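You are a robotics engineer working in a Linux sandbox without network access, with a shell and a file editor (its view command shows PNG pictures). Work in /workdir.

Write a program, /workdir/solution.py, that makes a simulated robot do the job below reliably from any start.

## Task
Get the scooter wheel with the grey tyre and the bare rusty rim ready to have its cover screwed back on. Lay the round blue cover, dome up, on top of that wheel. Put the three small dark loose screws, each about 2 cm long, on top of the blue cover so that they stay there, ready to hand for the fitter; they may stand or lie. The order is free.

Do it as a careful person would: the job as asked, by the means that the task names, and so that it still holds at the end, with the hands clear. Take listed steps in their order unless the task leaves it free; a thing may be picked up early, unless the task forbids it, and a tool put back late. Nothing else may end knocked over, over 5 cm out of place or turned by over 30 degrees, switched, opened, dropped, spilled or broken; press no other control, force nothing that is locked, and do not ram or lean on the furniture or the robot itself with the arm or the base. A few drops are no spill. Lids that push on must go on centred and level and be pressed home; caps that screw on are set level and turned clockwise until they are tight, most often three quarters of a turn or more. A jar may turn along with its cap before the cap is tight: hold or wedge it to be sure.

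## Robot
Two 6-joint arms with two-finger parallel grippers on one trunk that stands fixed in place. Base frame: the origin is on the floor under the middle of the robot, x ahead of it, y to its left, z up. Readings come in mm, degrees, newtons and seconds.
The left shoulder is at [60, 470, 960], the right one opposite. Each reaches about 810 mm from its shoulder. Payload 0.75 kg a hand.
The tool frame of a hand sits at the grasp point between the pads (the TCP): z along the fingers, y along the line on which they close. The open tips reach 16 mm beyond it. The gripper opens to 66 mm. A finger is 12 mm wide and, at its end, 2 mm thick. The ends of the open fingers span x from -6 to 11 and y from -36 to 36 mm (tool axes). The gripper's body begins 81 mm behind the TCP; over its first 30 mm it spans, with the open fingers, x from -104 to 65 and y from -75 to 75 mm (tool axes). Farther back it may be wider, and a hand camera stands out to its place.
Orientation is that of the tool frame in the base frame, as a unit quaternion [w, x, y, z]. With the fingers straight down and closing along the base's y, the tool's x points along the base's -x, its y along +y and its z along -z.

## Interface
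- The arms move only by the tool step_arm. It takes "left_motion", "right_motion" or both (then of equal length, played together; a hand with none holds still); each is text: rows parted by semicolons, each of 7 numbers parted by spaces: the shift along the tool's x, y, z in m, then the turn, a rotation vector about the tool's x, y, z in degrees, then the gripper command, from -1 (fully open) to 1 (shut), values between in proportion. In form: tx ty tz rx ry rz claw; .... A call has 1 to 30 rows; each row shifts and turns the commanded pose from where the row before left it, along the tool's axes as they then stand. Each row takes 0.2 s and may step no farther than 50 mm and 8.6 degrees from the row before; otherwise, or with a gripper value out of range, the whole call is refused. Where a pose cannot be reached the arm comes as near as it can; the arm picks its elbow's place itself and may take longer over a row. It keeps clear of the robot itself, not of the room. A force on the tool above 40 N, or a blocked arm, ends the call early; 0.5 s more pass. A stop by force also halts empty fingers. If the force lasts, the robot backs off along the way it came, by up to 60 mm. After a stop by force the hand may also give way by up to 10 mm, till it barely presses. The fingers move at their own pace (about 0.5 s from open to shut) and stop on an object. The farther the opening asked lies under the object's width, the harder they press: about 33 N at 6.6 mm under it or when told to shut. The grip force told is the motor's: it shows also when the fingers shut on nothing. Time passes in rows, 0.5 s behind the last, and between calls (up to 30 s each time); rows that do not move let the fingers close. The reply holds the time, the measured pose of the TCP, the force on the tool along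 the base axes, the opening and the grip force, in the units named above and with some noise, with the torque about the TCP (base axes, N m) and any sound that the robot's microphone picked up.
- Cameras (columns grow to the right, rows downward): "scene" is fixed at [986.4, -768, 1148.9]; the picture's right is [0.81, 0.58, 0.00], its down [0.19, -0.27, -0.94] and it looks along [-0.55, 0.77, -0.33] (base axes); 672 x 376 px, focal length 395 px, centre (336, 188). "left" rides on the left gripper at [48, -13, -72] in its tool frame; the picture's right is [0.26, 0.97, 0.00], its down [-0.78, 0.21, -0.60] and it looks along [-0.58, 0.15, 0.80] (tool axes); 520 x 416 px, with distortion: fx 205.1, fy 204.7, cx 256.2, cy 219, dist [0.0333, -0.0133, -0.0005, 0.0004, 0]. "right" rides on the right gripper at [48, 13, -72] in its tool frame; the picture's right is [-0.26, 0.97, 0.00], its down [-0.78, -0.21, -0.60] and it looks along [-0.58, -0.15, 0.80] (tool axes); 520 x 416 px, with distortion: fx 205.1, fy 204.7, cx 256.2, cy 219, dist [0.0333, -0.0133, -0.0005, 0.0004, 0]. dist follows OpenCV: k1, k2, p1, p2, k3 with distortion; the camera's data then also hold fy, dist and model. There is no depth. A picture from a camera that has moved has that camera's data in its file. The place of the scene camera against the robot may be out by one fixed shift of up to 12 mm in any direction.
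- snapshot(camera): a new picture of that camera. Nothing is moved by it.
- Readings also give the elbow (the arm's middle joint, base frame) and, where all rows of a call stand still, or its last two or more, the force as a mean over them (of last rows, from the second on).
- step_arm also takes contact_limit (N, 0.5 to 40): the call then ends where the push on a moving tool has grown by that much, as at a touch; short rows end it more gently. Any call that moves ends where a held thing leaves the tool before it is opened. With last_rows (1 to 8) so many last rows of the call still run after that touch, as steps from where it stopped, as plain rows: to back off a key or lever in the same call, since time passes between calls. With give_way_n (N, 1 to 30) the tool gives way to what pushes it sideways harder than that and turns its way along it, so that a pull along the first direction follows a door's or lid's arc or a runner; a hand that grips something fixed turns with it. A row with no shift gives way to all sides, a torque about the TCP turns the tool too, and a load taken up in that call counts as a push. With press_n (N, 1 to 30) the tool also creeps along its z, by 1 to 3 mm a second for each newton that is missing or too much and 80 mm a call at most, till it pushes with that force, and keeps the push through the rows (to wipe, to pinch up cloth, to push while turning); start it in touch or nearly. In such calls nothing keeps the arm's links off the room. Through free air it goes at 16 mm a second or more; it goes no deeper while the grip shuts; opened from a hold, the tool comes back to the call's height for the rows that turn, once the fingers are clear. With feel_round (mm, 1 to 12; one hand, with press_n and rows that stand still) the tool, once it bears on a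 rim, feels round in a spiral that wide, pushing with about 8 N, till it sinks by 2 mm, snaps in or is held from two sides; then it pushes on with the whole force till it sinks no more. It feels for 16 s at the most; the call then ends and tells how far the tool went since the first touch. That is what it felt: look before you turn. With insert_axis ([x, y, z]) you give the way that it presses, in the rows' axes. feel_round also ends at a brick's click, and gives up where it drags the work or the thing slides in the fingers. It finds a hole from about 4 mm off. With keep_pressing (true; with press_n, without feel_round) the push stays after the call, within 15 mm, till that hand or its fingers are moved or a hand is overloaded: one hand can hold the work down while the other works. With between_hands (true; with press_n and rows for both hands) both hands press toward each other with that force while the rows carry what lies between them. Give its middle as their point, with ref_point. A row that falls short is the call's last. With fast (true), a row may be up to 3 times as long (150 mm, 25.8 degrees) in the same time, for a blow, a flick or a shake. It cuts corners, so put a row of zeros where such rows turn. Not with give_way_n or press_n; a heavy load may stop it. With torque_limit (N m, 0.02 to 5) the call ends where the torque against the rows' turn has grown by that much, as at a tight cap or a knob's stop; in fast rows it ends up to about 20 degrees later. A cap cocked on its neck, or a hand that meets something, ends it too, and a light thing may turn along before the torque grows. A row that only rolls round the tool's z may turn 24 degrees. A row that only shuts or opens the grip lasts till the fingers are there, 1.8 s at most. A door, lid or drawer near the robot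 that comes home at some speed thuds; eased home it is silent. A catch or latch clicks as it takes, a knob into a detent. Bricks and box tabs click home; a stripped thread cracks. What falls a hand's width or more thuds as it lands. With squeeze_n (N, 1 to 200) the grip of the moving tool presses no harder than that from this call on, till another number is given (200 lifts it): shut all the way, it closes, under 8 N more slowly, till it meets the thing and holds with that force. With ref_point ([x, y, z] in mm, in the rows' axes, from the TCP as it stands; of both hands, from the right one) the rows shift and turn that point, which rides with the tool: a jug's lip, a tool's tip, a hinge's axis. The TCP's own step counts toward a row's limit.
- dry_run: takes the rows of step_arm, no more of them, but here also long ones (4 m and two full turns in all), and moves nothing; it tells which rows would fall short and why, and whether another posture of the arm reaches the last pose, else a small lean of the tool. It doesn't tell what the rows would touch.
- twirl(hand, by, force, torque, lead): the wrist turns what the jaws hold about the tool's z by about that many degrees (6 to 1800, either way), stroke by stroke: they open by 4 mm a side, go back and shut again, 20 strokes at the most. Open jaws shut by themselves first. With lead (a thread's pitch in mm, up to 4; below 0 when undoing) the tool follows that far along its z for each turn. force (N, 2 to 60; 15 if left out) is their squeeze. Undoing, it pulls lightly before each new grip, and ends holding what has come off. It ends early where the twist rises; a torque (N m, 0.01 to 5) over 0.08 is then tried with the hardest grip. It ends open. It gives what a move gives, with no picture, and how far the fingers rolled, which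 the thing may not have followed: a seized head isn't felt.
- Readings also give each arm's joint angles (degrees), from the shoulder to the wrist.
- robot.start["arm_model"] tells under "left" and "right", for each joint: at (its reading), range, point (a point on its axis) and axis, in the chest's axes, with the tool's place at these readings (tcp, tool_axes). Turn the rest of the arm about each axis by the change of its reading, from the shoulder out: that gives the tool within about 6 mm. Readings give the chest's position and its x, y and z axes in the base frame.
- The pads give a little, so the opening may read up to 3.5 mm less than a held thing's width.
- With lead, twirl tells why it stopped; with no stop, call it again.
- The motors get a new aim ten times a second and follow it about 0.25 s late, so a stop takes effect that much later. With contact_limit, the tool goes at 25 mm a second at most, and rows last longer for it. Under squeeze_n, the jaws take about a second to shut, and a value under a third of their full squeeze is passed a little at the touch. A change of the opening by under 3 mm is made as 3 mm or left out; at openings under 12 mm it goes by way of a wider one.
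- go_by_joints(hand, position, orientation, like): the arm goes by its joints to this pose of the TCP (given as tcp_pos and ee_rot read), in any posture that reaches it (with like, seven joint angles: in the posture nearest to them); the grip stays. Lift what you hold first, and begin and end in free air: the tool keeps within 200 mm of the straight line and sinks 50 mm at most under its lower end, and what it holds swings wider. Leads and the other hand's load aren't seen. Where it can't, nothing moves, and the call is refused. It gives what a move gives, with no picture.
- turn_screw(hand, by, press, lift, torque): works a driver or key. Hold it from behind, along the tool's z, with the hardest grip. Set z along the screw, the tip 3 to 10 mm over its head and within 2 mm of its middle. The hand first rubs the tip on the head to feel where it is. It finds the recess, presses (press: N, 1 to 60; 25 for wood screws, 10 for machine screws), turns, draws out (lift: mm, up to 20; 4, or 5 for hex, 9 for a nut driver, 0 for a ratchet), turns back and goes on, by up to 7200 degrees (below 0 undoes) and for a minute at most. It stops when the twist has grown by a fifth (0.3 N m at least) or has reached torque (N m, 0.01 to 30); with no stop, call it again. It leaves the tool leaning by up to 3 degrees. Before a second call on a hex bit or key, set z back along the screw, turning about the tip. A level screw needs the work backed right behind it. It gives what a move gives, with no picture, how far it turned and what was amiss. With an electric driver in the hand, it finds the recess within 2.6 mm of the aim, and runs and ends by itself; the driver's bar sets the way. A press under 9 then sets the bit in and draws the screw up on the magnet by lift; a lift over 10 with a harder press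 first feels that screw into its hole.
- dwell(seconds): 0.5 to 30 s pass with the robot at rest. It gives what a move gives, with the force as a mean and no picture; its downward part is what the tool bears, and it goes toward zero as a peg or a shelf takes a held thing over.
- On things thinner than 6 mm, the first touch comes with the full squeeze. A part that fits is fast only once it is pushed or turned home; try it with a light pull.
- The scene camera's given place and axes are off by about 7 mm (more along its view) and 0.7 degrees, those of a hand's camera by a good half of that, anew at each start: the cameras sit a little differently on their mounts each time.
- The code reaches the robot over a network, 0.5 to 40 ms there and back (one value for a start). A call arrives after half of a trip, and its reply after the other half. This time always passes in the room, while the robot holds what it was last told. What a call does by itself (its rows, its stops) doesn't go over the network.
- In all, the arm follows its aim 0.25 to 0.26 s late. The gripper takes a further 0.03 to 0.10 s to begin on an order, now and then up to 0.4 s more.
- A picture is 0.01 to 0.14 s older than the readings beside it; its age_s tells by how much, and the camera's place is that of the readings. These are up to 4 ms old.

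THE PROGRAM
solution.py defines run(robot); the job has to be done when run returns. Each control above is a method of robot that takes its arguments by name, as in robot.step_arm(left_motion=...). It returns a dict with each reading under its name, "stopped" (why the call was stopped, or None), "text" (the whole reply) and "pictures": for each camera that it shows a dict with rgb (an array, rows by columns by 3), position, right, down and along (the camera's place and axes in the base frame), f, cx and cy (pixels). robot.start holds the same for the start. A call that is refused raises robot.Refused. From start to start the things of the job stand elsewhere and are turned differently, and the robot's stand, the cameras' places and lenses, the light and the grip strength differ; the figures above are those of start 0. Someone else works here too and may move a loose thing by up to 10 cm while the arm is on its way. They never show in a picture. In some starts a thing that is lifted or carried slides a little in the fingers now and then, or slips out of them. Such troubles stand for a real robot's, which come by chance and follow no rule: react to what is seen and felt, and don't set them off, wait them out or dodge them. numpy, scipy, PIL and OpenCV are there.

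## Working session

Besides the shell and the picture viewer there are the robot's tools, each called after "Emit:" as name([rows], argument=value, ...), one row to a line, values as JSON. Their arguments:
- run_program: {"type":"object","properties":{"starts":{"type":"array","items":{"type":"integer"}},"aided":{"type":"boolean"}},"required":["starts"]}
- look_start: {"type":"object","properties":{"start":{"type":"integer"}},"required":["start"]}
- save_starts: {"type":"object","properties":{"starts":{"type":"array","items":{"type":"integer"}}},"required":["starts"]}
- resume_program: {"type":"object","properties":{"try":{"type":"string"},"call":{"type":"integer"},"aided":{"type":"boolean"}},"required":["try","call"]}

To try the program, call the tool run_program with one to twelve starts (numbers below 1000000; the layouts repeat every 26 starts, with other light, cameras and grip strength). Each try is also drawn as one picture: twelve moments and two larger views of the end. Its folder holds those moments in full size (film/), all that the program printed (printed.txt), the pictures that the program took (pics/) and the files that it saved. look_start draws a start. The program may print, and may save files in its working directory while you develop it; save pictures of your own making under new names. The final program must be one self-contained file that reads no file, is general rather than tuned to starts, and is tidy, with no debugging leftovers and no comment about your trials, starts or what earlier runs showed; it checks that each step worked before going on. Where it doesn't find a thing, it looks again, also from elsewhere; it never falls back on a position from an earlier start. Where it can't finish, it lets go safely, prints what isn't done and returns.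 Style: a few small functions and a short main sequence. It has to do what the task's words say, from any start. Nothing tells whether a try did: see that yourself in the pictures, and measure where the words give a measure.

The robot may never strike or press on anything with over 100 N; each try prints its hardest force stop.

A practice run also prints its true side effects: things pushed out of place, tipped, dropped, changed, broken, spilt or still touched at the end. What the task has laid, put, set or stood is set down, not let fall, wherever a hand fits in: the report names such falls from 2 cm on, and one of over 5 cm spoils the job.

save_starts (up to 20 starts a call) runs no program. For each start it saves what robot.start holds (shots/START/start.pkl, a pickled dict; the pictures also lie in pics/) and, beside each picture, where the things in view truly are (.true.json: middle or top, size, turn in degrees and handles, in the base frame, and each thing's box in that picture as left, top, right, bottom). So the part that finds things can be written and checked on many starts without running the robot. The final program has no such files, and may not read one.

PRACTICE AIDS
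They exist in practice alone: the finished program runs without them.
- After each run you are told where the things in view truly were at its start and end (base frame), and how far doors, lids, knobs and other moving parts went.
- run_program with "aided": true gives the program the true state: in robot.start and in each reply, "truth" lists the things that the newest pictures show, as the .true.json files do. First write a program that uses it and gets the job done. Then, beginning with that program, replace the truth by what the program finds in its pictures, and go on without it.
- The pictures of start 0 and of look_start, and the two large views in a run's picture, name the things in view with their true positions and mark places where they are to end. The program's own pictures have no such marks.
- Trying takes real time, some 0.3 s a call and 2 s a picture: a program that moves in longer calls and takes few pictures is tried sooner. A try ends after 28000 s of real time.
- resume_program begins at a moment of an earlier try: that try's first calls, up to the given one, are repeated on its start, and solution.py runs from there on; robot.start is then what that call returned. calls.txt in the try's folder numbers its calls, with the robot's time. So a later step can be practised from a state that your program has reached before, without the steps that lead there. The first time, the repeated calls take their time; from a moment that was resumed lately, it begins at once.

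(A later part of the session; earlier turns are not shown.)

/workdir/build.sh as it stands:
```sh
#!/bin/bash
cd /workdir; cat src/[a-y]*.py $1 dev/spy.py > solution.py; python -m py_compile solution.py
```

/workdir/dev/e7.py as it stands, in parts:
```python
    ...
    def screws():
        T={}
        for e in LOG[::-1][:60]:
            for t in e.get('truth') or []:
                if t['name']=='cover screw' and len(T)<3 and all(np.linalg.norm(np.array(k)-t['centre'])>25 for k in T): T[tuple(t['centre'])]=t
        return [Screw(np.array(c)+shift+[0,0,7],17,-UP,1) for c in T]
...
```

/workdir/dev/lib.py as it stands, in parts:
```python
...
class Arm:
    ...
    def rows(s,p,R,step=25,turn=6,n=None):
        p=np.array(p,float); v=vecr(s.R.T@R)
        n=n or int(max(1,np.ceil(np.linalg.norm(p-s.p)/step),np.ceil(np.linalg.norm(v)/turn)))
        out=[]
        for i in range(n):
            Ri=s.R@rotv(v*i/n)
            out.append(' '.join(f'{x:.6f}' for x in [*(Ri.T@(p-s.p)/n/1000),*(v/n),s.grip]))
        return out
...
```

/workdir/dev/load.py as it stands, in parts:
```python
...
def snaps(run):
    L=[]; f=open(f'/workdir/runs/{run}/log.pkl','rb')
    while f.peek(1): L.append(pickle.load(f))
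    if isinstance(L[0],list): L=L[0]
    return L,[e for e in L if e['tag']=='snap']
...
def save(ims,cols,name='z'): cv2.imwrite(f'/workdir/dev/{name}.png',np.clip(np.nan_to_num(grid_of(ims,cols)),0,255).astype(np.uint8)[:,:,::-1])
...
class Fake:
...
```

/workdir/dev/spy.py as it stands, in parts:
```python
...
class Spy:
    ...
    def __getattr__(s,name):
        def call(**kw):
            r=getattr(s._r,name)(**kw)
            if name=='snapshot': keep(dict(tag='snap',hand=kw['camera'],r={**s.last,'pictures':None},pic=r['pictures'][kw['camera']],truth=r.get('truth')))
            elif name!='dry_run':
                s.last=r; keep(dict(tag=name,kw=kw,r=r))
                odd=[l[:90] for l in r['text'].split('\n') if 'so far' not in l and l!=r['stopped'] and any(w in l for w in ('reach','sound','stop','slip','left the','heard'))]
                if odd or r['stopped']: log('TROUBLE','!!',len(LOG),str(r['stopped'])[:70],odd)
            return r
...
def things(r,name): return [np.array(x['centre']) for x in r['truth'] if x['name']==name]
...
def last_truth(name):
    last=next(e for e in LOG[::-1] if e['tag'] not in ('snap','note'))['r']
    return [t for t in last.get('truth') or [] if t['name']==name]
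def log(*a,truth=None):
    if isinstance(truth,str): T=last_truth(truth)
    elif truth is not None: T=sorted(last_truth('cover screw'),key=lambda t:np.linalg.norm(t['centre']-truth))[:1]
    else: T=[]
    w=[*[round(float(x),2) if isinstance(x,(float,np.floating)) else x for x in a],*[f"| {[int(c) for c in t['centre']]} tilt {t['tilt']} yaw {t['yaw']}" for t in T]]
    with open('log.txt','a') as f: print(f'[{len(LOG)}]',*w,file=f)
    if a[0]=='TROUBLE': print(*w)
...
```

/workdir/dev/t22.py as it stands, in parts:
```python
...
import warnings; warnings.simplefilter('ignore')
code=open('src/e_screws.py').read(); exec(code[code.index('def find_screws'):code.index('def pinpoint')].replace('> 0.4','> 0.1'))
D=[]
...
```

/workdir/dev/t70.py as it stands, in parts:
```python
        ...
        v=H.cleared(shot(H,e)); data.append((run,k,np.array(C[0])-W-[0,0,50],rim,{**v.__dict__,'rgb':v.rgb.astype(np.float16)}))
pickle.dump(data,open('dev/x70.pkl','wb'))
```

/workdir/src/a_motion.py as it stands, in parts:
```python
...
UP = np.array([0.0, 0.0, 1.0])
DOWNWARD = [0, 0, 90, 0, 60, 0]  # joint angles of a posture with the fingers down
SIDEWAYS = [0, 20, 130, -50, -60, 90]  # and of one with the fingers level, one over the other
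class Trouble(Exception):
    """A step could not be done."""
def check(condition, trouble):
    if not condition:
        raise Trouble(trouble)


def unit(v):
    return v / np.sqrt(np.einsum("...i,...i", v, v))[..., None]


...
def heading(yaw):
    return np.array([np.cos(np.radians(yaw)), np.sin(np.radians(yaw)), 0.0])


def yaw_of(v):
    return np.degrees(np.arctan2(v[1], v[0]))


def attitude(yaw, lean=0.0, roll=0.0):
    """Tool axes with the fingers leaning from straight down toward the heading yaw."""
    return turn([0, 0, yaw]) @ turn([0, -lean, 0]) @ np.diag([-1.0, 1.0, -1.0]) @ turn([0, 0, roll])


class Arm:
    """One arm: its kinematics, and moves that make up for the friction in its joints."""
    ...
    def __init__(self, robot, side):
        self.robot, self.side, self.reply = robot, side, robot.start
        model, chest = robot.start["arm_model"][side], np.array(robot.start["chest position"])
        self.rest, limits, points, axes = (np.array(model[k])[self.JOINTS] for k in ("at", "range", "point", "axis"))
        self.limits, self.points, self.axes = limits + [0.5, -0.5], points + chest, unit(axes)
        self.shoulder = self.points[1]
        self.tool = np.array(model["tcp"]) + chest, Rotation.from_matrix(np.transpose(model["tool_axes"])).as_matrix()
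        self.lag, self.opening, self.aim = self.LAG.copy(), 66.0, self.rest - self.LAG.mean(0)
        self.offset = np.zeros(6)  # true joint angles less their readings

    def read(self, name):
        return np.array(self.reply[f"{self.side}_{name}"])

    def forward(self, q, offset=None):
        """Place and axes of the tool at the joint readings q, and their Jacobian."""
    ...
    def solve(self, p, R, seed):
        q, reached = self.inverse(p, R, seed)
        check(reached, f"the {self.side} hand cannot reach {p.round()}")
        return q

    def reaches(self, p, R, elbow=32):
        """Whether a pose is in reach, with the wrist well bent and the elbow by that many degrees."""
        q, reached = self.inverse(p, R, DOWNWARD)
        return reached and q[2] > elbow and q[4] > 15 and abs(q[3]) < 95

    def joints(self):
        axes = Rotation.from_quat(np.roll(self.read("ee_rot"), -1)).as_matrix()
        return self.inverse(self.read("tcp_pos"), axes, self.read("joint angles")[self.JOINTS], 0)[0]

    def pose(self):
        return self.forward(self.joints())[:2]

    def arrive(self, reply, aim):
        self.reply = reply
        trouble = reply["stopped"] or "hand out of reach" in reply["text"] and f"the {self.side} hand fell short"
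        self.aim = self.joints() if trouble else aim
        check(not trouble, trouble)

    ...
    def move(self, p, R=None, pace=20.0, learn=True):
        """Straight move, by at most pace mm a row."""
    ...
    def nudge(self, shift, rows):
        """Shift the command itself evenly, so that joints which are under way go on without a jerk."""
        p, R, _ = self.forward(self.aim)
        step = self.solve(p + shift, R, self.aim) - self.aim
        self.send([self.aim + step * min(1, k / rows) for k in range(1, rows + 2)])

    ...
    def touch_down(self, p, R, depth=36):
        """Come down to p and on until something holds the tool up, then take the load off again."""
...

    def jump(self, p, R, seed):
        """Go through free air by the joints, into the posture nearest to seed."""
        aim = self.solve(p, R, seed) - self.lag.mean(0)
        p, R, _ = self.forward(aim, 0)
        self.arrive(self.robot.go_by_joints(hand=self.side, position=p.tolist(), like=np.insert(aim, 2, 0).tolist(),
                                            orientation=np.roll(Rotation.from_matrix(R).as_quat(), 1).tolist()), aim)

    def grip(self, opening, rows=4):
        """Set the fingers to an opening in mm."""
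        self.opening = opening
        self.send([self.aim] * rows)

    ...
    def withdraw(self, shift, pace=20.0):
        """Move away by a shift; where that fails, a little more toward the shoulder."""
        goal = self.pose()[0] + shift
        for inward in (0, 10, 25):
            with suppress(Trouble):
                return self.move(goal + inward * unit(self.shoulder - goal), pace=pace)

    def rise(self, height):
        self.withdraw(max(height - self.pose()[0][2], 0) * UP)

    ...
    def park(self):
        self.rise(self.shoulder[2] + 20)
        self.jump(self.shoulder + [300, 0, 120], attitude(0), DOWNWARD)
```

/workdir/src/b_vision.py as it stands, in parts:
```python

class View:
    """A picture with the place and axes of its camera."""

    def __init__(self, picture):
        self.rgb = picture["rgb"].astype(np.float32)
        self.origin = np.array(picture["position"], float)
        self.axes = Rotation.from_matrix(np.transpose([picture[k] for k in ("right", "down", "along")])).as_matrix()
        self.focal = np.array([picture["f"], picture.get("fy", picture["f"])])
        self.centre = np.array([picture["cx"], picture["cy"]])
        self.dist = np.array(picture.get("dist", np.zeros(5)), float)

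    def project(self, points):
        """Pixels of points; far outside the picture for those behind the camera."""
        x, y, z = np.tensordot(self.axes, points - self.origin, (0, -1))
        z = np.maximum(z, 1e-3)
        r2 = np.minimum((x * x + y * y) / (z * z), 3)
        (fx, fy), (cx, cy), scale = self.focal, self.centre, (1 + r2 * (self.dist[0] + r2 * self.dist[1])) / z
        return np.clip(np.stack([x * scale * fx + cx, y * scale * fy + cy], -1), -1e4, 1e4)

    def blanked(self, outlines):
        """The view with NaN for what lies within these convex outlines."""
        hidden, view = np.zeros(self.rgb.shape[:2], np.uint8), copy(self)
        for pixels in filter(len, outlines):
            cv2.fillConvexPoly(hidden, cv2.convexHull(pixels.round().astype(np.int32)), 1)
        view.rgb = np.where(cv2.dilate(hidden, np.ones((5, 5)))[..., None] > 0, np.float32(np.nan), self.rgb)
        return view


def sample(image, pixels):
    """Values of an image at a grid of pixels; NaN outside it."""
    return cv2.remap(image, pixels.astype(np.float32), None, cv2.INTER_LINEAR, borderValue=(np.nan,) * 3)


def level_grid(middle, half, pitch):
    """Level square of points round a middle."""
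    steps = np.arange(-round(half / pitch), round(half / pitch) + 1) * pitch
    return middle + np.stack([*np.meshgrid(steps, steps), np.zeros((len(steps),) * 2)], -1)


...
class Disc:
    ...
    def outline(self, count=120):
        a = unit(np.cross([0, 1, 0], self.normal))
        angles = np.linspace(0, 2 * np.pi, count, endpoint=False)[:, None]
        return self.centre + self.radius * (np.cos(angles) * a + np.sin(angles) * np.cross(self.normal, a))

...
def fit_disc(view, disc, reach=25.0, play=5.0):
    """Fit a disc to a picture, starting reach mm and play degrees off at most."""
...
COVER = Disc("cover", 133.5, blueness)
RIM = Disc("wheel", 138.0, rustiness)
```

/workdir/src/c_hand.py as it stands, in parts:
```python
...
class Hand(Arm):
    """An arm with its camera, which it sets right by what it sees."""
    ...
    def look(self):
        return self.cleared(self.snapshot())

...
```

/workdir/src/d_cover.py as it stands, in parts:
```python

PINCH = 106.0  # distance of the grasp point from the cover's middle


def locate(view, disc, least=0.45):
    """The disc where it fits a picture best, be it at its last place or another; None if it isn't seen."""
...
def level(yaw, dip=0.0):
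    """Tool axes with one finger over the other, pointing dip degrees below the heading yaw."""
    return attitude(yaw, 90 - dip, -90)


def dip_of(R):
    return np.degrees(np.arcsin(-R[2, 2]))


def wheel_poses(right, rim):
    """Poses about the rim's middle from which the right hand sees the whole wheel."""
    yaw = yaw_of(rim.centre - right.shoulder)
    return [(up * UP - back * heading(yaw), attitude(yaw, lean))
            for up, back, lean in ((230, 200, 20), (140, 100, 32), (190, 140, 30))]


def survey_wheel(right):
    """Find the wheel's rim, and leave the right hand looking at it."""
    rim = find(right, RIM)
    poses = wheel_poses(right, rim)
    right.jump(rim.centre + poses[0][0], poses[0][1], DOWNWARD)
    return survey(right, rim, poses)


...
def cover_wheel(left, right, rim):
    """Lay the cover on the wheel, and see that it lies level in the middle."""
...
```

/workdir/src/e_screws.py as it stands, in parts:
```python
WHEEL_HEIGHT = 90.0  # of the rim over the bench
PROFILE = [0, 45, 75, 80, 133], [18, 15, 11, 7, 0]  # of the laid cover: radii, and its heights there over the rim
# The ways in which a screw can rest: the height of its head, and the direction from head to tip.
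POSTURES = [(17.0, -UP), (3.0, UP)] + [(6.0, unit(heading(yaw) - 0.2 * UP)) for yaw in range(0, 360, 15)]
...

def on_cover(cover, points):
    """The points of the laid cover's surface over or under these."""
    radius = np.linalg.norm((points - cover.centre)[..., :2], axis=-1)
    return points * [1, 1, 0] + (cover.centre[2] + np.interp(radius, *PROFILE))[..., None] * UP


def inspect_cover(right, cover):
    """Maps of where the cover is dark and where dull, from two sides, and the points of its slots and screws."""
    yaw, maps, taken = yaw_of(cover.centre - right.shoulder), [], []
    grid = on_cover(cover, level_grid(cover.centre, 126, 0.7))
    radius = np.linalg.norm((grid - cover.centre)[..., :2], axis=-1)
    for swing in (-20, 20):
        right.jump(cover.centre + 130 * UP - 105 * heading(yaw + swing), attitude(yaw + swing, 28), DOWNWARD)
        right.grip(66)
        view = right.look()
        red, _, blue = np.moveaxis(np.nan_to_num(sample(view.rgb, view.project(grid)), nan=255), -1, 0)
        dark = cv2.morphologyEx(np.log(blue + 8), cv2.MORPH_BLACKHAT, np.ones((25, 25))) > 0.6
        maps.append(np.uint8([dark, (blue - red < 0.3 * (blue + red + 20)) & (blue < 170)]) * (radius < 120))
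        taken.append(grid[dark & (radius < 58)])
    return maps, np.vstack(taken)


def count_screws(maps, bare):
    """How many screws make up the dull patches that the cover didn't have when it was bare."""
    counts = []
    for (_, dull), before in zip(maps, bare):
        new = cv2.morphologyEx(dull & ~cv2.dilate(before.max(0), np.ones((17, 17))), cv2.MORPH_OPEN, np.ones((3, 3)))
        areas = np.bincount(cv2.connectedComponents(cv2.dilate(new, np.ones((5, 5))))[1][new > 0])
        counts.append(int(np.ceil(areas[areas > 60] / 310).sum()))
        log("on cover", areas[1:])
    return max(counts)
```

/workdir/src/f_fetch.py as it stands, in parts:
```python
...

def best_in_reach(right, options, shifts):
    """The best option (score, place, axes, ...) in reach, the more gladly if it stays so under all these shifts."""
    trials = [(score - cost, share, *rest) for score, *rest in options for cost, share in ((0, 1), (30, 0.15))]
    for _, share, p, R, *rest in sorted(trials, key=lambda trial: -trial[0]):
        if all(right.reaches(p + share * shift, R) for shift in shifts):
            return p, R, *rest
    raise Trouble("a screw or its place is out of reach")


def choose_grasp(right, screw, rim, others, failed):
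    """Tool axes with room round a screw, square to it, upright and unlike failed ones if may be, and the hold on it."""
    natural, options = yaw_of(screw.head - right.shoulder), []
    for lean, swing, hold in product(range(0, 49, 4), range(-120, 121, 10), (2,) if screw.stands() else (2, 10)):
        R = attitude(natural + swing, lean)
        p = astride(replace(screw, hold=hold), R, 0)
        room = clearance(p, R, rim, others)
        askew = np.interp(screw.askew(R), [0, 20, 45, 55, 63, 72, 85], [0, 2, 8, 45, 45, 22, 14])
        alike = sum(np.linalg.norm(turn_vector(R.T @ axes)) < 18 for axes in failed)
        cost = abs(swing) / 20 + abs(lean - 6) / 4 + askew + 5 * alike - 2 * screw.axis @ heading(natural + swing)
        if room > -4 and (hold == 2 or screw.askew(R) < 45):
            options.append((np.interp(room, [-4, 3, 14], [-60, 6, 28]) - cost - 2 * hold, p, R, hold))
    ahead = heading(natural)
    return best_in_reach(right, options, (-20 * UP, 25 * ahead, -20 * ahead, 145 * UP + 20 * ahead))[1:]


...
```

```bash
cd /workdir; cat runs/038_start207/log.txt; tail -3 runs/038_start207/calls.txt | cut -c1-400; grep -n "go_by_joints" runs/037_start207/calls.txt | head -4 | cut -c1-400; cat > dev/x_press.py <<'EOF'


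def experiment(robot):
    left, right = Hand(robot, "left"), Hand(robot, "right")
    rim = survey_wheel(right); W = things(robot.start, "scooter wheel")[0]
    cover = cover_wheel(left, right, rim)
    def off(): return (np.array(last_truth("wheel cover")[0]["centre"]) - W - [0, 0, 50]).astype(int)
    radius = 90 if int(things(robot.start, "cover screw")[0][0]) % 2 else 55
    way = -unit(off() * [1., 1, 0] + 1e-3); spot = on_cover(cover, cover.centre - radius * way)
    for hand in (right, left):
        yaw = yaw_of(spot - hand.shoulder)
        try: top, R = best_in_reach(hand, [(-lean, spot - 16 * attitude(yaw, lean)[:, 2], attitude(yaw, lean)) for lean in range(12, 41, 4)], (60 * UP, 20 * heading(yaw))); break
        except Trouble: pass
    if hand is left: right.park()
    hand.jump(top + 60 * UP, R, DOWNWARD); hand.grip(0); hand.move(top + 24 * UP, R, pace=6)
    story = [f"{hand.side} r{radius} off {off()} lean {90 - dip_of(R):.0f} free {hand.read('contact_force').round()}"]
    hand.touch_down(top + 11 * UP, R); p0 = hand.pose()[0]; story.append(f"touch {(p0 - top).round()}")
    for k in range(5):
        hand.nudge(-3 * UP, 3)
        if "snap" in hand.reply["text"]: story.append(f"SNAP at {3 * k + 3}"); break
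    else:
        story.append(f"pressed {hand.read('contact_force').round()} {(hand.pose()[0] - p0).round(1)} {off()}")
        p0 = hand.pose()[0]
        for k in range(16):
            hand.nudge(2 * way, 2); story.append(f"| {(hand.pose()[0] - p0) @ way:.1f} {hand.read('contact_force')[2]:.0f} {off()[:2]}")
            if "snap" in hand.reply["text"]: story.append("SNAP"); break
            if off() @ way > 4: break
    hand.move(hand.pose()[0] + 40 * UP, R, pace=6, learn=False); story.append(str(off())); hand.park()
    log("TROUBLE", " ".join(story))
EOF
./build.sh dev/x_press.py
```

```text
[9] right [-5.  -1.6  1.4] [0.  0.  0.  2.7 2.2 0.7] [553.9  -8.7 812.2] 0.74 [90, 73, 92]
[16] left [-1.9  0.7 -2.6] [-0.   0.  -0.  -5.7  2.2 -2.8] [593.9 305.9 893. ] 0.83 [81, 85]
14 13.3 s step_arm
15 13.3 s snapshot
16 15.9 s step_arm
2:2 1.6 s go_by_joints
11:11 9.8 s go_by_joints
17:17 19.0 s go_by_joints
58:58 81.1 s go_by_joints
```

Emit:
run_program(starts=[200,202,203,204,207,208], aided=true)

```text
start 200: the program ran to its end; ended at 127 s after 90 calls; force stops 0; side effects: none; picture: runs/039_start200/film.png
truly, at the start (base frame, mm): wheel cover middle [600.0, 240.0, 901.0], turned -90.0 degrees; scooter wheel middle [570.0, -70.0, 767.0], turned -90.0 degrees; cover screw middle [565.0, -330.0, 730.0], turned 38.0 degrees; cover screw middle [433.0, -308.0, 730.0], turned 94.0 degrees; cover screw middle [634.0, -354.0, 730.0], turned -106.0 degrees; old engine middle [786.0, 744.0, 852.0], turned -90.0 degrees; spark plug middle [741.0, 551.0, 926.0], turned -90.0 degrees
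truly, at the end (base frame, mm): wheel cover middle [570.0, -70.0, 820.0], turned -72.0 degrees; scooter wheel middle [570.0, -70.0, 767.0], turned -90.0 degrees; cover screw middle [565.0, -330.0, 730.0], turned 38.0 degrees; cover screw middle [433.0, -308.0, 730.0], turned 94.0 degrees; cover screw middle [634.0, -354.0, 730.0], turned -106.0 degrees; spark plug middle [741.0, 551.0, 926.0], turned -90.0 degrees; grease tin middle [600.0, 240.0, 809.0], turned -90.0 degrees; clutch cover middle [556.0, -667.0, 740.0], turned -90.0 degrees
TROUBLE !! 88 None ['heard: snap']
TROUBLE right r90 off [-3  2  0] lean 20 free [4. 4. 5.] touch [ 0.  2. -5.] pressed [ 3.  4. 16.] [1.5 1.5 0.1] [-2  2  0] | 0.1 16 [-2  2] | 0.1 15 [-2  2] | 0.2 12 [-2  2] | 0.2 15 [-2  2] | 0.7 13 [-2  2] | 0.8 13 [-2  2] | 1.0 12 [-2  2] | 1.3 13 [-2  2] | 3.8 12 [-2  2] | 5.3 11 [-2  2] | 6.1 12 [-2  2] | 6.3 14 [-2  2] | 6.6 12 [-2  2] | 7.1 13 [-1  2] SNAP [0 0 3]

start 202: the program ran to its end; ended at 121 s after 83 calls; force stops 0; side effects: none; picture: runs/039_start202/film.png
truly, at the start (base frame, mm): wheel cover middle [550.0, 290.0, 901.0], turned -90.0 degrees; scooter wheel middle [520.0, -20.0, 767.0], turned -90.0 degrees; cover screw middle [507.0, -259.0, 730.0], turned -145.0 degrees; cover screw middle [464.0, -262.0, 730.0], turned -2.0 degrees; cover screw middle [601.0, -334.0, 730.0], turned -113.0 degrees; spark plug middle [691.0, 601.0, 926.0], turned -90.0 degrees; old engine middle [736.0, 794.0, 852.0], turned -90.0 degrees
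truly, at the end (base frame, mm): wheel cover middle [520.0, -20.0, 820.0], turned -72.0 degrees; scooter wheel middle [520.0, -20.0, 767.0], turned -90.0 degrees; cover screw middle [507.0, -259.0, 730.0], turned -145.0 degrees; cover screw middle [464.0, -262.0, 730.0], turned -2.0 degrees; cover screw middle [601.0, -334.0, 730.0], turned -113.0 degrees; grease tin middle [550.0, 290.0, 809.0], turned -90.0 degrees; spark plug middle [691.0, 601.0, 926.0], turned -90.0 degrees; clutch cover middle [506.0, -617.0, 740.0], turned -90.0 degrees
TROUBLE !! 81 None ['heard: snap']
TROUBLE right r90 off [-1  3  0] lean 36 free [3. 4. 6.] touch [-0.  2.  0.] pressed [ -7. -11.  13.] [ 1.7  2.6 -0.4] [-1  4  0] | -0.2 13 [-1  4] | -0.3 13 [-1  4] | -0.1 11 [-1  4] | -0.1 11 [-1  4] | 0.4 9 [-1  4] | 1.7 10 [-1  4] | 2.5 10 [-1  3] | 3.2 9 [-1  3] | 3.7 9 [-1  3] | 4.6 9 [-1  2] SNAP [0 0 3]

start 203: the program ran to its end; ended at 115 s after 81 calls; force stops 0; side effects: none; picture: runs/039_start203/film.png
truly, at the start (base frame, mm): wheel cover middle [600.0, 340.0, 901.0], turned -90.0 degrees; scooter wheel middle [570.0, 30.0, 767.0], turned -90.0 degrees; cover screw middle [563.0, -231.0, 730.0], turned -37.0 degrees; cover screw middle [511.0, -227.0, 730.0], turned -37.0 degrees; cover screw middle [651.0, -282.0, 730.0], turned -7.0 degrees; old engine middle [786.0, 844.0, 852.0], turned -90.0 degrees; spark plug middle [741.0, 651.0, 926.0], turned -90.0 degrees
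truly, at the end (base frame, mm): wheel cover middle [570.0, 30.0, 820.0], turned -65.0 degrees; scooter wheel middle [570.0, 30.0, 767.0], turned -90.0 degrees; cover screw middle [563.0, -231.0, 730.0], turned -37.0 degrees; cover screw middle [511.0, -227.0, 730.0], turned -37.0 degrees; cover screw middle [651.0, -282.0, 730.0], turned -7.0 degrees; grease tin middle [600.0, 340.0, 809.0], turned -90.0 degrees; clutch cover middle [556.0, -567.0, 740.0], turned -90.0 degrees
TROUBLE !! 79 None ['heard: snap']
TROUBLE left r90 off [-2  2  0] lean 12 free [ 3. -1.  5.] touch [ 1. -0. -3.] pressed [ 6. -7. 19.] [ 3.9 -2.4  0.1] [-2  2  0] | 0.2 16 [-2  2] | 2.8 16 [-2  2] SNAP [0 0 3]

start 204: the program ran to its end; ended at 129 s after 93 calls; force stops 0; side effects: none; picture: runs/039_start204/film.png
truly, at the start (base frame, mm): wheel cover middle [600.0, 240.0, 901.0], turned -90.0 degrees; scooter wheel middle [570.0, -70.0, 767.0], turned -90.0 degrees; cover screw middle [522.0, -318.0, 730.0], turned -171.0 degrees; cover screw middle [435.0, -333.0, 730.0], turned 64.0 degrees; cover screw middle [577.0, -388.0, 730.0], turned -79.0 degrees; old engine middle [786.0, 744.0, 852.0], turned -90.0 degrees; spark plug middle [741.0, 551.0, 926.0], turned -90.0 degrees
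truly, at the end (base frame, mm): wheel cover middle [575.0, -64.0, 817.0], turned -70.0 degrees; scooter wheel middle [570.0, -70.0, 767.0], turned -90.0 degrees; cover screw middle [522.0, -318.0, 730.0], turned -171.0 degrees; cover screw middle [435.0, -333.0, 730.0], turned 64.0 degrees; cover screw middle [577.0, -388.0, 730.0], turned -79.0 degrees; spark plug middle [741.0, 551.0, 926.0], turned -90.0 degrees; clutch cover middle [556.0, -667.0, 740.0], turned -90.0 degrees; grease tin middle [600.0, 240.0, 809.0], turned -90.0 degrees
TROUBLE right r55 off [-4  0  0] lean 16 free [2. 1. 5.] touch [ 1.  1. -1.] pressed [-14. -13.  16.] [ 2.8  2.4 -0. ] [0 3 0] | 0.4 15 [0 3] | 2.2 14 [2 5] | 3.3 14 [3 6] | 4.2 15 [4 6] | 5.1 16 [4 6] | 6.6 15 [4 6] | 8.2 15 [4 6] | 9.9 16 [4 6] | 10.9 16 [4 6] | 12.8 15 [4 6] | 14.9 15 [4 6] | 16.4 14 [4 6] | 18.3 15 [4 6] | 19.9 16 [4 6] | 21.6 15 [4 6] | 24.0 15 [4 6] [5 6 0]

start 207: the program ran to its end; ended at 117 s after 82 calls; force stops 0; side effects: none; picture: runs/039_start207/film.png
truly, at the start (base frame, mm): wheel cover middle [600.0, 290.0, 901.0], turned -90.0 degrees; scooter wheel middle [570.0, -20.0, 767.0], turned -90.0 degrees; cover screw middle [526.0, -267.0, 730.0], turned -53.0 degrees; cover screw middle [480.0, -270.0, 730.0], turned -90.0 degrees; cover screw middle [562.0, -393.0, 730.0], turned 8.0 degrees; old engine middle [786.0, 794.0, 852.0], turned -90.0 degrees; spark plug middle [741.0, 601.0, 926.0], turned -90.0 degrees
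truly, at the end (base frame, mm): wheel cover middle [570.0, -20.0, 820.0], turned -70.0 degrees; scooter wheel middle [570.0, -20.0, 767.0], turned -90.0 degrees; cover screw middle [526.0, -267.0, 730.0], turned -53.0 degrees; cover screw middle [480.0, -270.0, 730.0], turned -90.0 degrees; cover screw middle [562.0, -393.0, 730.0], turned 8.0 degrees; grease tin middle [600.0, 290.0, 809.0], turned -90.0 degrees; clutch cover middle [556.0, -617.0, 740.0], turned -90.0 degrees; spark plug middle [741.0, 601.0, 926.0], turned -90.0 degrees
TROUBLE !! 80 None ['heard: snap']
TROUBLE right r55 off [1 6 0] lean 40 free [3. 3. 5.] touch [-0.  3.  3.] pressed [2. 3. 9.] [-1.   3.6 -0.9] [1 6 0] | 0.1 10 [1 6] | 1.0 10 [1 6] | 2.5 10 [1 6] | 3.8 10 [1 6] | 4.3 9 [1 6] | 6.0 9 [1 4] | 7.4 8 [0 4] | 9.1 8 [0 2] SNAP [0 0 3]

start 208: the program ran to its end; ended at 124 s after 89 calls; force stops 0; side effects: none; picture: runs/039_start208/film.png
truly, at the start (base frame, mm): wheel cover middle [600.0, 240.0, 901.0], turned -90.0 degrees; scooter wheel middle [570.0, -70.0, 767.0], turned -90.0 degrees; cover screw middle [518.0, -319.0, 730.0], turned 62.0 degrees; cover screw middle [485.0, -344.0, 730.0], turned 30.0 degrees; cover screw middle [678.0, -394.0, 730.0], turned -140.0 degrees; old engine middle [786.0, 744.0, 852.0], turned -90.0 degrees; spark plug middle [741.0, 551.0, 926.0], turned -90.0 degrees
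truly, at the end (base frame, mm): wheel cover middle [570.0, -70.0, 820.0], turned -71.0 degrees; scooter wheel middle [570.0, -70.0, 767.0], turned -90.0 degrees; cover screw middle [518.0, -319.0, 730.0], turned 62.0 degrees; cover screw middle [485.0, -344.0, 730.0], turned 30.0 degrees; cover screw middle [678.0, -394.0, 730.0], turned -140.0 degrees; spark plug middle [741.0, 551.0, 926.0], turned -90.0 degrees; grease tin middle [600.0, 240.0, 809.0], turned -90.0 degrees; clutch cover middle [556.0, -667.0, 740.0], turned -90.0 degrees
TROUBLE !! 87 None ['heard: snap']
TROUBLE right r55 off [0 4 0] lean 32 free [5. 5. 6.] touch [-0.  1.  1.] pressed [ 4.  4. 11.] [ 2.4  2.8 -0.6] [0 4 0] | -0.2 12 [0 4] | -0.1 10 [0 4] | 0.4 9 [0 4] | 1.1 10 [0 4] | 2.0 10 [0 4] | 3.5 9 [0 4] | 4.7 10 [0 4] | 6.2 9 [0 4] | 7.0 9 [0 4] | 8.0 9 [0 4] | 9.8 9 [0 3] | 11.7 10 [0 3] | 12.6 9 [0 3] | 14.3 10 [0 2] SNAP [0 0 3]
```

```bash
cd /workdir; python - <<'EOF'
exec(open('/workdir/dev/load.py').read())
import os
for run in ['038_start207','037_start207','036_start207','039_start207','036_start200','036_start201','036_start203']:
    L,S=snaps(run)
    print(run,L[15]['r']['left_joint angles'],np.round(L[15]['r']['left_tcp_pos']), [(np.round(e['kw']['like']),np.round(e['kw']['position']),round(e['r']['time']-L[15]['r']['time'],1)) for e in L[16:19] if e['tag']=='go_by_joints'])
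L,S=snaps('039_start200'); print([ (k,v) for k,v in L[87]['r'].items() if 'hear' in k])
L,S=snaps('038_start207'); H=Hand(Fake(L),'left'); H.offset=np.array([0,0,0,-5.7,2.2,-2.8]); print(H.solve(np.array([593.9,305.9,893])-190*heading(-47)+140*UP,level(-47),SIDEWAYS), len(L), L[-1]['r']['left_joint angles'])
EOF
cat > dev/x_jump.py <<'EOF'


def experiment(robot):
    left = Arm(robot, "left"); out = []
    left.offset = np.array([0, 0, 0, -5.7, 2.2, -2.8]); c = np.array([593.9, 305.9, 893]); back = left.pose()
    for k, d in enumerate([(0, 0, 0)] * 3 + [(0, 0, -10), (0, 0, 10), (-10, 10, 0), (10, -10, 0), (0, 0, -30), (0, 0, 20), (0, 0, 0)]):
        try:
            left.jump(c - 190 * heading(-47) + 140 * UP + d, level(-47), SIDEWAYS); out.append(f"{d} ok")
            left.jump(*back, DOWNWARD)
        except robot.Refused as e: out.append(f"{d} {e}")
    log("TROUBLE", " | ".join(out))
EOF
./build.sh dev/x_jump.py
```

```text
038_start207 [7.9, -2.7, 0.0, 89.0, 8.9, 75.8, -27.9] [  458.   384.  1094.] []
037_start207 [7.9, -2.6, 0.0, 88.9, 8.9, 75.7, -28.0] [  459.   384.  1094.] [(array([-24.,   5.,   0., 131., -70., -80., 135.]), array([  469.,   450.,  1060.]), 6.2)]
036_start207 [7.8, -2.7, 0.0, 88.9, 9.1, 75.8, -28.0] [  458.   384.  1094.] [(array([-24.,   4.,   0., 131., -70., -79., 135.]), array([  468.,   449.,  1060.]), 6.0)]
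039_start207 [7.8, -2.8, 0.0, 89.1, 9.2, 75.7, -28.1] [  458.   384.  1094.] [(array([-24.,   4.,   0., 131., -70., -79., 135.]), array([  469.,   448.,  1059.]), 6.1)]
036_start200 [15.5, 2.0, 0.0, 84.3, 6.6, 74.7, -20.1] [  473.   333.  1090.] [(array([ -9.,   0.,   0., 137., -65., -71., 122.]), array([  450.,   361.,  1043.]), 5.7)]
036_start201 [3.5, -19.4, 0.0, 108.4, 10.4, 73.7, -33.0] [  373.   416.  1081.] [(array([-41.,  -5.,   0., 144., -90., -90., 131.]), array([  365.,   472.,  1039.]), 6.7)]
036_start203 [-0.9, -2.3, 0.0, 91.6, 12.1, 74.4, -37.6] [  464.   436.  1078.] [(array([-27.,   7.,   0., 127., -81., -78., 132.]), array([  471.,   465.,  1033.]), 6.2)]
[('heard', 'snap')]
[-24.3   5.8 131.2 -70.5 -79.6 134.2] 17 [1.1, -1.9, 0.0, 91.1, 10.9, 73.2, -35.3]
```

Emit:
resume_program(try="038_start207", call=16, aided=true)

```text
start 207: the program ran to its end; ended at 92 s after 20 calls; force stops 0; side effects: none; picture: runs/040_start207/film.png
truly, at the start (base frame, mm): wheel cover middle [600.0, 290.0, 901.0], turned -90.0 degrees; scooter wheel middle [570.0, -20.0, 767.0], turned -90.0 degrees; cover screw middle [526.0, -267.0, 730.0], turned -53.0 degrees; cover screw middle [480.0, -270.0, 730.0], turned -90.0 degrees; cover screw middle [562.0, -393.0, 730.0], turned 8.0 degrees; old engine middle [786.0, 794.0, 852.0], turned -90.0 degrees; spark plug middle [741.0, 601.0, 926.0], turned -90.0 degrees
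truly, at the end (base frame, mm): wheel cover middle [600.0, 290.0, 901.0], turned -90.0 degrees; scooter wheel middle [570.0, -20.0, 767.0], turned -90.0 degrees; cover screw middle [526.0, -267.0, 730.0], turned -53.0 degrees; cover screw middle [480.0, -270.0, 730.0], turned -90.0 degrees; cover screw middle [562.0, -393.0, 730.0], turned 8.0 degrees; grease tin middle [600.0, 290.0, 809.0], turned -90.0 degrees; spark plug middle [741.0, 601.0, 926.0], turned -90.0 degrees; screwdriver middle [824.0, 115.0, 865.0], turned 6.0 degrees
TROUBLE (0, 0, 0) ok | (0, 0, 0) ok | (0, 0, 0) ok | (0, 0, -10) ok | (0, 0, 10) ok | (-10, 10, 0) ok | (10, -10, 0) ok | (0, 0, -30) ok | (0, 0, 20) ok | (0, 0, 0) ok
```

```bash
cd /workdir; cat > dev/t72.py <<'EOF'
exec(open('/workdir/dev/load.py').read())
data=pickle.load(open('dev/x70.pkl','rb')); rows=[]
for run,k,T,rc,vd in data:
    if k: continue
    v=View.__new__(View); v.__dict__.update(vd); v.rgb=v.rgb.astype(np.float32); row=[*T]
    for play in (0.01,5):
        c=fit_disc(v,replace(COVER,centre=rc,normal=UP),20,play)
        b=fit_disc(v,replace(RIM,centre=rc,normal=UP),10,play)
        s=c.centre-v.origin
        row+=[*(v.origin+s*(b.centre[2]-2-v.origin[2])/s[2]-b.centre)[:2],c.support,b.support]
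    rows.append(row)
X=np.array(rows); np.set_printoptions(precision=2); X=X[X[:,2]==0]
for c in (3,7):
    E=X[:,c:c+2]; A=np.c_[X[:,:2],np.ones(len(X))]; print(np.linalg.lstsq(A,E,rcond=None)[0].T.ravel(),(1.5*E-X[:,:2]).mean(0),(1.5*E-X[:,:2]).std(0),X[:,c+2:c+4].min(0))
    d=(np.degrees(np.arctan2(E[:,1],E[:,0])-np.arctan2(X[:,1],X[:,0]))+180)%360-180; miss=np.abs(np.sin(np.radians(d)))*np.linalg.norm(X[:,:2],axis=1); print(np.sort(miss)[-8:])
EOF
python dev/t72.py
```

```text
[ 0.67  0.08 -0.13  0.17  0.57 -0.09] [ 0.11 -0.99] [ 0.74  0.68] [ 0.72  0.47]
[ 1.6   1.63  1.68  1.74  1.84  1.98  2.13  2.23]
[ 0.4  -0.13 -0.23  0.14  0.41 -0.02] [-0.1 -1.4] [ 0.8   0.68] [ 0.78  0.47]
[ 1.9   2.08  2.08  2.09  2.22  2.26  2.42  2.49]
```

```bash
cd /workdir; cat > dev/t73.py <<'EOF'
exec(open('/workdir/dev/load.py').read())
data=pickle.load(open('dev/x70.pkl','rb')); rows=[]; ims=[]
for run,k,T,rc,vd in data:
    if k or T[2]: continue
    v=View.__new__(View); v.__dict__.update(vd); v.rgb=v.rgb.astype(np.float32)
    b=fit_disc(v,replace(RIM,centre=rc,normal=UP),10,0.01)
    grid=level_grid(rc,135,0.5); im=np.nan_to_num(sample(v.rgb,v.project(grid)),nan=255); rad=np.linalg.norm((grid-rc)[...,:2],axis=-1)
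    red,_,blue=np.moveaxis(im,-1,0)
    dark=(cv2.morphologyEx(np.log(blue+8),cv2.MORPH_BLACKHAT,np.ones((35,35)))>0.6)&(rad>92)&(rad<126)
    n,lab,st,ce=cv2.connectedComponentsWithStats(np.uint8(dark))
    P=np.array([grid[lab==i].mean(0) for i in range(1,n) if 100<st[i,4]<600])
    if len(ims)<6: x=im.copy(); x[dark]=(255,0,0); ims.append(cv2.resize(x,None,fx=0.6,fy=0.6))
    if len(P)<3: print(run,len(P),st[1:,4]); continue
    f=least_squares(lambda x:np.linalg.norm(P[:,:2]-x[:2],axis=1)-x[2],[*rc[:2],110]); 
    s=np.r_[f.x[:2],rc[2]]-v.origin; c=v.origin+s*(b.centre[2]-v.origin[2])/s[2]
    rows.append([*T[:2],*(f.x[:2]-rc[:2]),*(c-b.centre)[:2],f.x[2],len(P),np.abs(f.fun).max(),*(b.centre-rc)])
X=np.array(rows); np.set_printoptions(precision=2); print(len(X),X[:,6:].mean(0),X[:,6:].std(0))
for c in (2,4):
    E=X[:,c:c+2]; A=np.c_[X[:,:2],np.ones(len(X))]; print(np.linalg.lstsq(A,E,rcond=None)[0].T.ravel(),(E-X[:,:2]).mean(0),(E-X[:,:2]).std(0))
save(ims,3)
EOF
python dev/t73.py
```

```text
024_start104 2 [  81  112  125]
025_start116 2 [ 106  165   87]
50 [104.48   3.5    0.04  -0.01  -0.01   2.68] [ 0.12  0.5   0.06  0.43  0.26  0.42]
[ 1.09 -0.03  2.82  0.05  0.93  2.41] [ 2.58  2.15] [ 0.5   0.42]
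[ 1.15  0.12  0.71  0.09  1.02  0.63] [ 0.73  0.5 ] [ 0.69  0.52]
```

View /workdir/dev/z.png

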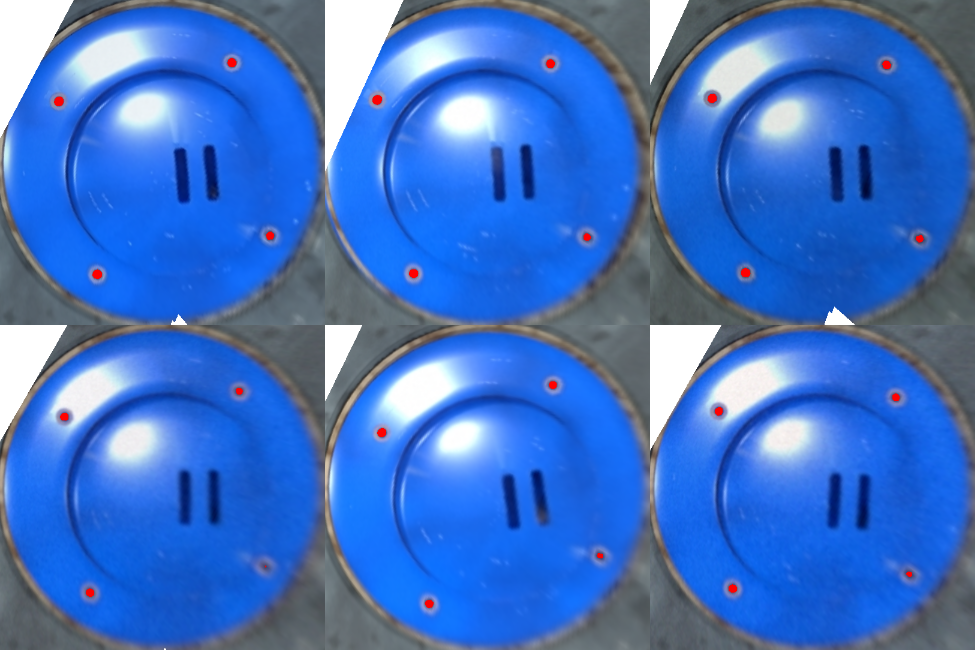

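```bash
cd /workdir; python - <<'EOF'
p='src/a_motion.py'; s=open(p).read()
a=s.index('    def jump('); b=s.index('    def grip(')
s=s[:a]+'''    def jump(self, p, R, seed=DOWNWARD):
        """Go through free air by the joints, into the posture nearest to seed; a little higher if there is no way."""
        for higher in range(0, 12, 3):
            aim = self.solve(p + higher * UP, R, seed) - self.lag.mean(0)
            goal, axes, _ = self.forward(aim, 0)
            with suppress(self.robot.Refused):
                return self.arrive(self.robot.go_by_joints(
                    hand=self.side, position=goal.tolist(), like=np.insert(aim, 2, 0).tolist(),
                    orientation=np.roll(Rotation.from_matrix(axes).as_quat(), 1).tolist()), aim)
        raise Trouble(f"the {self.side} hand finds no way to {p.round()}")

'''+s[b:]
s=s.replace(", DOWNWARD)\n\n\nclass View",")\n\n\nclass View")
s=s.replace('''        self.offset = np.zeros(6)  # true joint angles less their readings
''','''        self.offset = np.zeros(6)  # true joint angles less their readings
        self.heard = ""
''')
s=s.replace('''        self.reply = reply
        trouble =''','''        self.reply = reply
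        self.heard += reply.get("heard", "")
        trouble =''')
s=s.replace('''    def joints(self):''','''    def best_in_reach(self, options, shifts):
        """The best option (score, place, axes, ...) in reach, the more gladly if it stays so under these shifts."""
        trials = [(score - cost, share, *rest) for score, *rest in options for cost, share in ((0, 1), (30, 0.15))]
        for _, share, p, R, *rest in sorted(trials, key=lambda trial: -trial[0]):
            if all(self.reaches(p + share * shift, R) for shift in shifts):
                return p, R, *rest
        raise Trouble(f"the {self.side} hand has no way to get at its work")

    def joints(self):''')
open(p,'w').write(s)

p='src/f_fetch.py'; s=open(p).read()
a=s.index('def best_in_reach'); b=s.index('def choose_grasp')
s=s[:a]+s[b:]
s=s.replace("best_in_reach(right, ","right.best_in_reach(")
s=s.replace('''        cover = cover_wheel(left, right, rim)
        undone = "the screws are not all on the cover"
''','''        cover = cover_wheel(left, right, rim)
        undone = "the screws are not all on the cover"
        cover = press_home(left, right, rim, cover)
''')
open(p,'w').write(s)

p='src/e_screws.py'; s=open(p).read()
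s=s.replace('''PROFILE = [0, 45, 75, 80, 133], [18, 15, 11, 7, 0]  # of the laid cover: radii, and its heights there over the rim
''','')
a=s.index('def on_cover'); b=s.index('def count_screws')
s=s[:a]+'''def inspect_cover(right, cover):
    """Maps of where the cover is dark and where dull, from two sides, and the points of its slots and screws."""
    yaw, maps, taken = yaw_of(cover.centre - right.shoulder), [], []
    for swing in (-20, 20):
        right.jump(cover.centre + 130 * UP - 105 * heading(yaw + swing), attitude(yaw + swing, 28))
        grid, radius, dark, dull = map_cover(right, cover)
        maps.append(np.uint8([dark, dull]))
        taken.append(grid[dark & (radius < 58)])
    return maps, np.vstack(taken)


'''+s[b:]
open(p,'w').write(s)

p='src/d_cover.py'; s=open(p).read()
s=s.replace(", DOWNWARD)",")")
s=s.replace('''PINCH = 106.0  # distance of the grasp point from the cover's middle
''','''PINCH = 106.0  # distance of the grasp point from the cover's middle
HOLES = 102.7  # and of its screw holes
PROFILE = [0, 45, 75, 80, 133], [18, 15, 11, 7, 0]  # of the cover: radii, and its heights there over its edge
''')
s+='''

def on_cover(cover, points):
    """The points of the laid cover's surface over or under these."""
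    radius = np.linalg.norm((points - cover.centre)[..., :2], axis=-1)
    return points * [1, 1, 0] + (cover.centre[2] + np.interp(radius, *PROFILE))[..., None] * UP


def map_cover(right, cover):
    """A grid of points on the laid cover, their radii, and which of them look dark and which dull to the hand."""
    right.grip(66)
    view, grid = right.look(), on_cover(cover, level_grid(cover.centre, 126, 0.7))
    radius = np.linalg.norm((grid - cover.centre)[..., :2], axis=-1)
    red, _, blue = np.moveaxis(np.nan_to_num(sample(view.rgb, view.project(grid)), nan=255), -1, 0)
    dark = cv2.morphologyEx(np.log(blue + 8), cv2.MORPH_BLACKHAT, np.ones((25, 25))) > 0.6
    dull = (blue - red < 0.3 * (blue + red + 20)) & (blue < 170)
    return grid, radius, dark & (radius < 120), dull & (radius < 120)


def find_middle(right, rim, cover):
    """The laid cover with its middle where its screw holes put it, which is truer than its half-sunk outline."""
    shift, R = wheel_poses(right, rim)[-1]
    right.jump(rim.centre + shift, R)
    grid, radius, dark, _ = map_cover(right, cover)
    holes = grid[dark & (radius > 90)][:, :2]
    check(len(holes) > 30, "the cover's screw holes are not seen")
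    fit = least_squares(lambda middle: np.linalg.norm(holes - middle, axis=1) - HOLES, cover.centre[:2], loss="soft_l1",
                        f_scale=3)
    return replace(cover, centre=np.r_[fit.x, cover.centre[2]])


def choose_push(hands, cover, way):
    """The hand, and its pose on the dome's flank, that can best push the cover that way."""
    for hand in sorted(hands, key=lambda hand: way @ unit(hand.shoulder - cover.centre)):
        ahead = heading(yaw_of(cover.centre - hand.shoulder))
        options = [(radius - lean, on_cover(cover, cover.centre - radius * way) - 16 * R[:, 2], R)
                   for radius, lean in product((55, 88), range(12, 41, 4)) for R in [attitude(yaw_of(ahead), lean)]]
        with suppress(Trouble):
            return hand, *hand.best_in_reach(options, (60 * UP, 15 * ahead))
    raise Trouble("neither hand reaches the cover's flank")


def push_cover(hand, p, R, way, distance):
    """Press the shut fingers on the cover at p and shove it that way, till it snaps on; returns whether it did."""
    hand.opening, hand.heard = 0, ""
    hand.jump(p + 60 * UP, R)
    hand.move(p + 24 * UP, R, pace=6)
    hand.touch_down(p + 11 * UP, R)
    start, inward = hand.pose()[0], heading(yaw_of(hand.shoulder - p))
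    for shift in [inward - 3 * UP] * 5 + [2 * way] * 18:
        moved = (hand.pose()[0] - start) * [1, 1, 0]
        log("   push", moved @ way, moved @ np.cross(UP, way), hand.read("contact_force"), truth="wheel cover")
        if "snap" in hand.heard or moved @ way > distance:
            break
        hand.nudge(shift - 0.4 * (moved - (moved @ way) * way), 2)
    hand.withdraw(40 * UP, pace=6)
    return "snap" in hand.heard


def press_home(left, right, rim, cover):
    """Centre the laid cover under a light press until it is heard to snap on; returns where it then is."""
    for _ in range(6):
        try:
            cover = find_middle(right, rim, cover)
            shift = rim.centre - cover.centre
            hand, p, R = choose_push((left, right), cover, unit(shift))
            log("press", hand.side, -shift, int(np.linalg.norm(p + 16 * R[:, 2] - cover.centre)), round(90 - dip_of(R)), truth="wheel cover")
            right.park()
            snapped = push_cover(hand, p, R, unit(shift), np.linalg.norm(shift) + 10)
        except Trouble as trouble:
            log("TROUBLE", trouble)
            snapped = False
        left.park()
        right.rise(rim.centre[2] + 80)
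        if snapped:
            return replace(cover, centre=rim.centre + 3 * UP)
    print("The cover lies on the wheel, but was not heard to snap on.")
    return cover
'''
open(p,'w').write(s)
EOF
cat > dev/x_press.py <<'EOF'


def experiment(robot):
    left, right = Hand(robot, "left"), Hand(robot, "right")
    rim = survey_wheel(right); W = things(robot.start, "scooter wheel")[0]
    cover = press_home(left, right, rim, cover_wheel(left, right, rim))
    log("end", find_middle(right, rim, cover).centre - rim.centre, truth="wheel cover")
EOF
sed -i "s/if any(w in l/if any(w in l/; s/'left the','heard'))\]/'left the','heard')) and l!='heard: snap']/" dev/spy.py; grep -n "odd=" dev/spy.py; grep -n "DOWNWARD" src/*.py; ./build.sh dev/x_press.py
```

```text
17:                odd=[l[:90] for l in r['text'].split('\n') if 'so far' not in l and l!=r['stopped'] and any(w in l for w in ('reach','sound','stop','slip','left the','heard')) and l!='heard: snap']
src/a_motion.py:21:DOWNWARD = [0, 0, 90, 0, 60, 0]  # joint angles of a posture with the fingers down
src/a_motion.py:111:        q, reached = self.inverse(p, R, DOWNWARD)
src/a_motion.py:213:    def jump(self, p, R, seed=DOWNWARD):
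src/a_motion.py:254:        self.jump(self.shoulder + [300, 0, 120], attitude(0), DOWNWARD)
```

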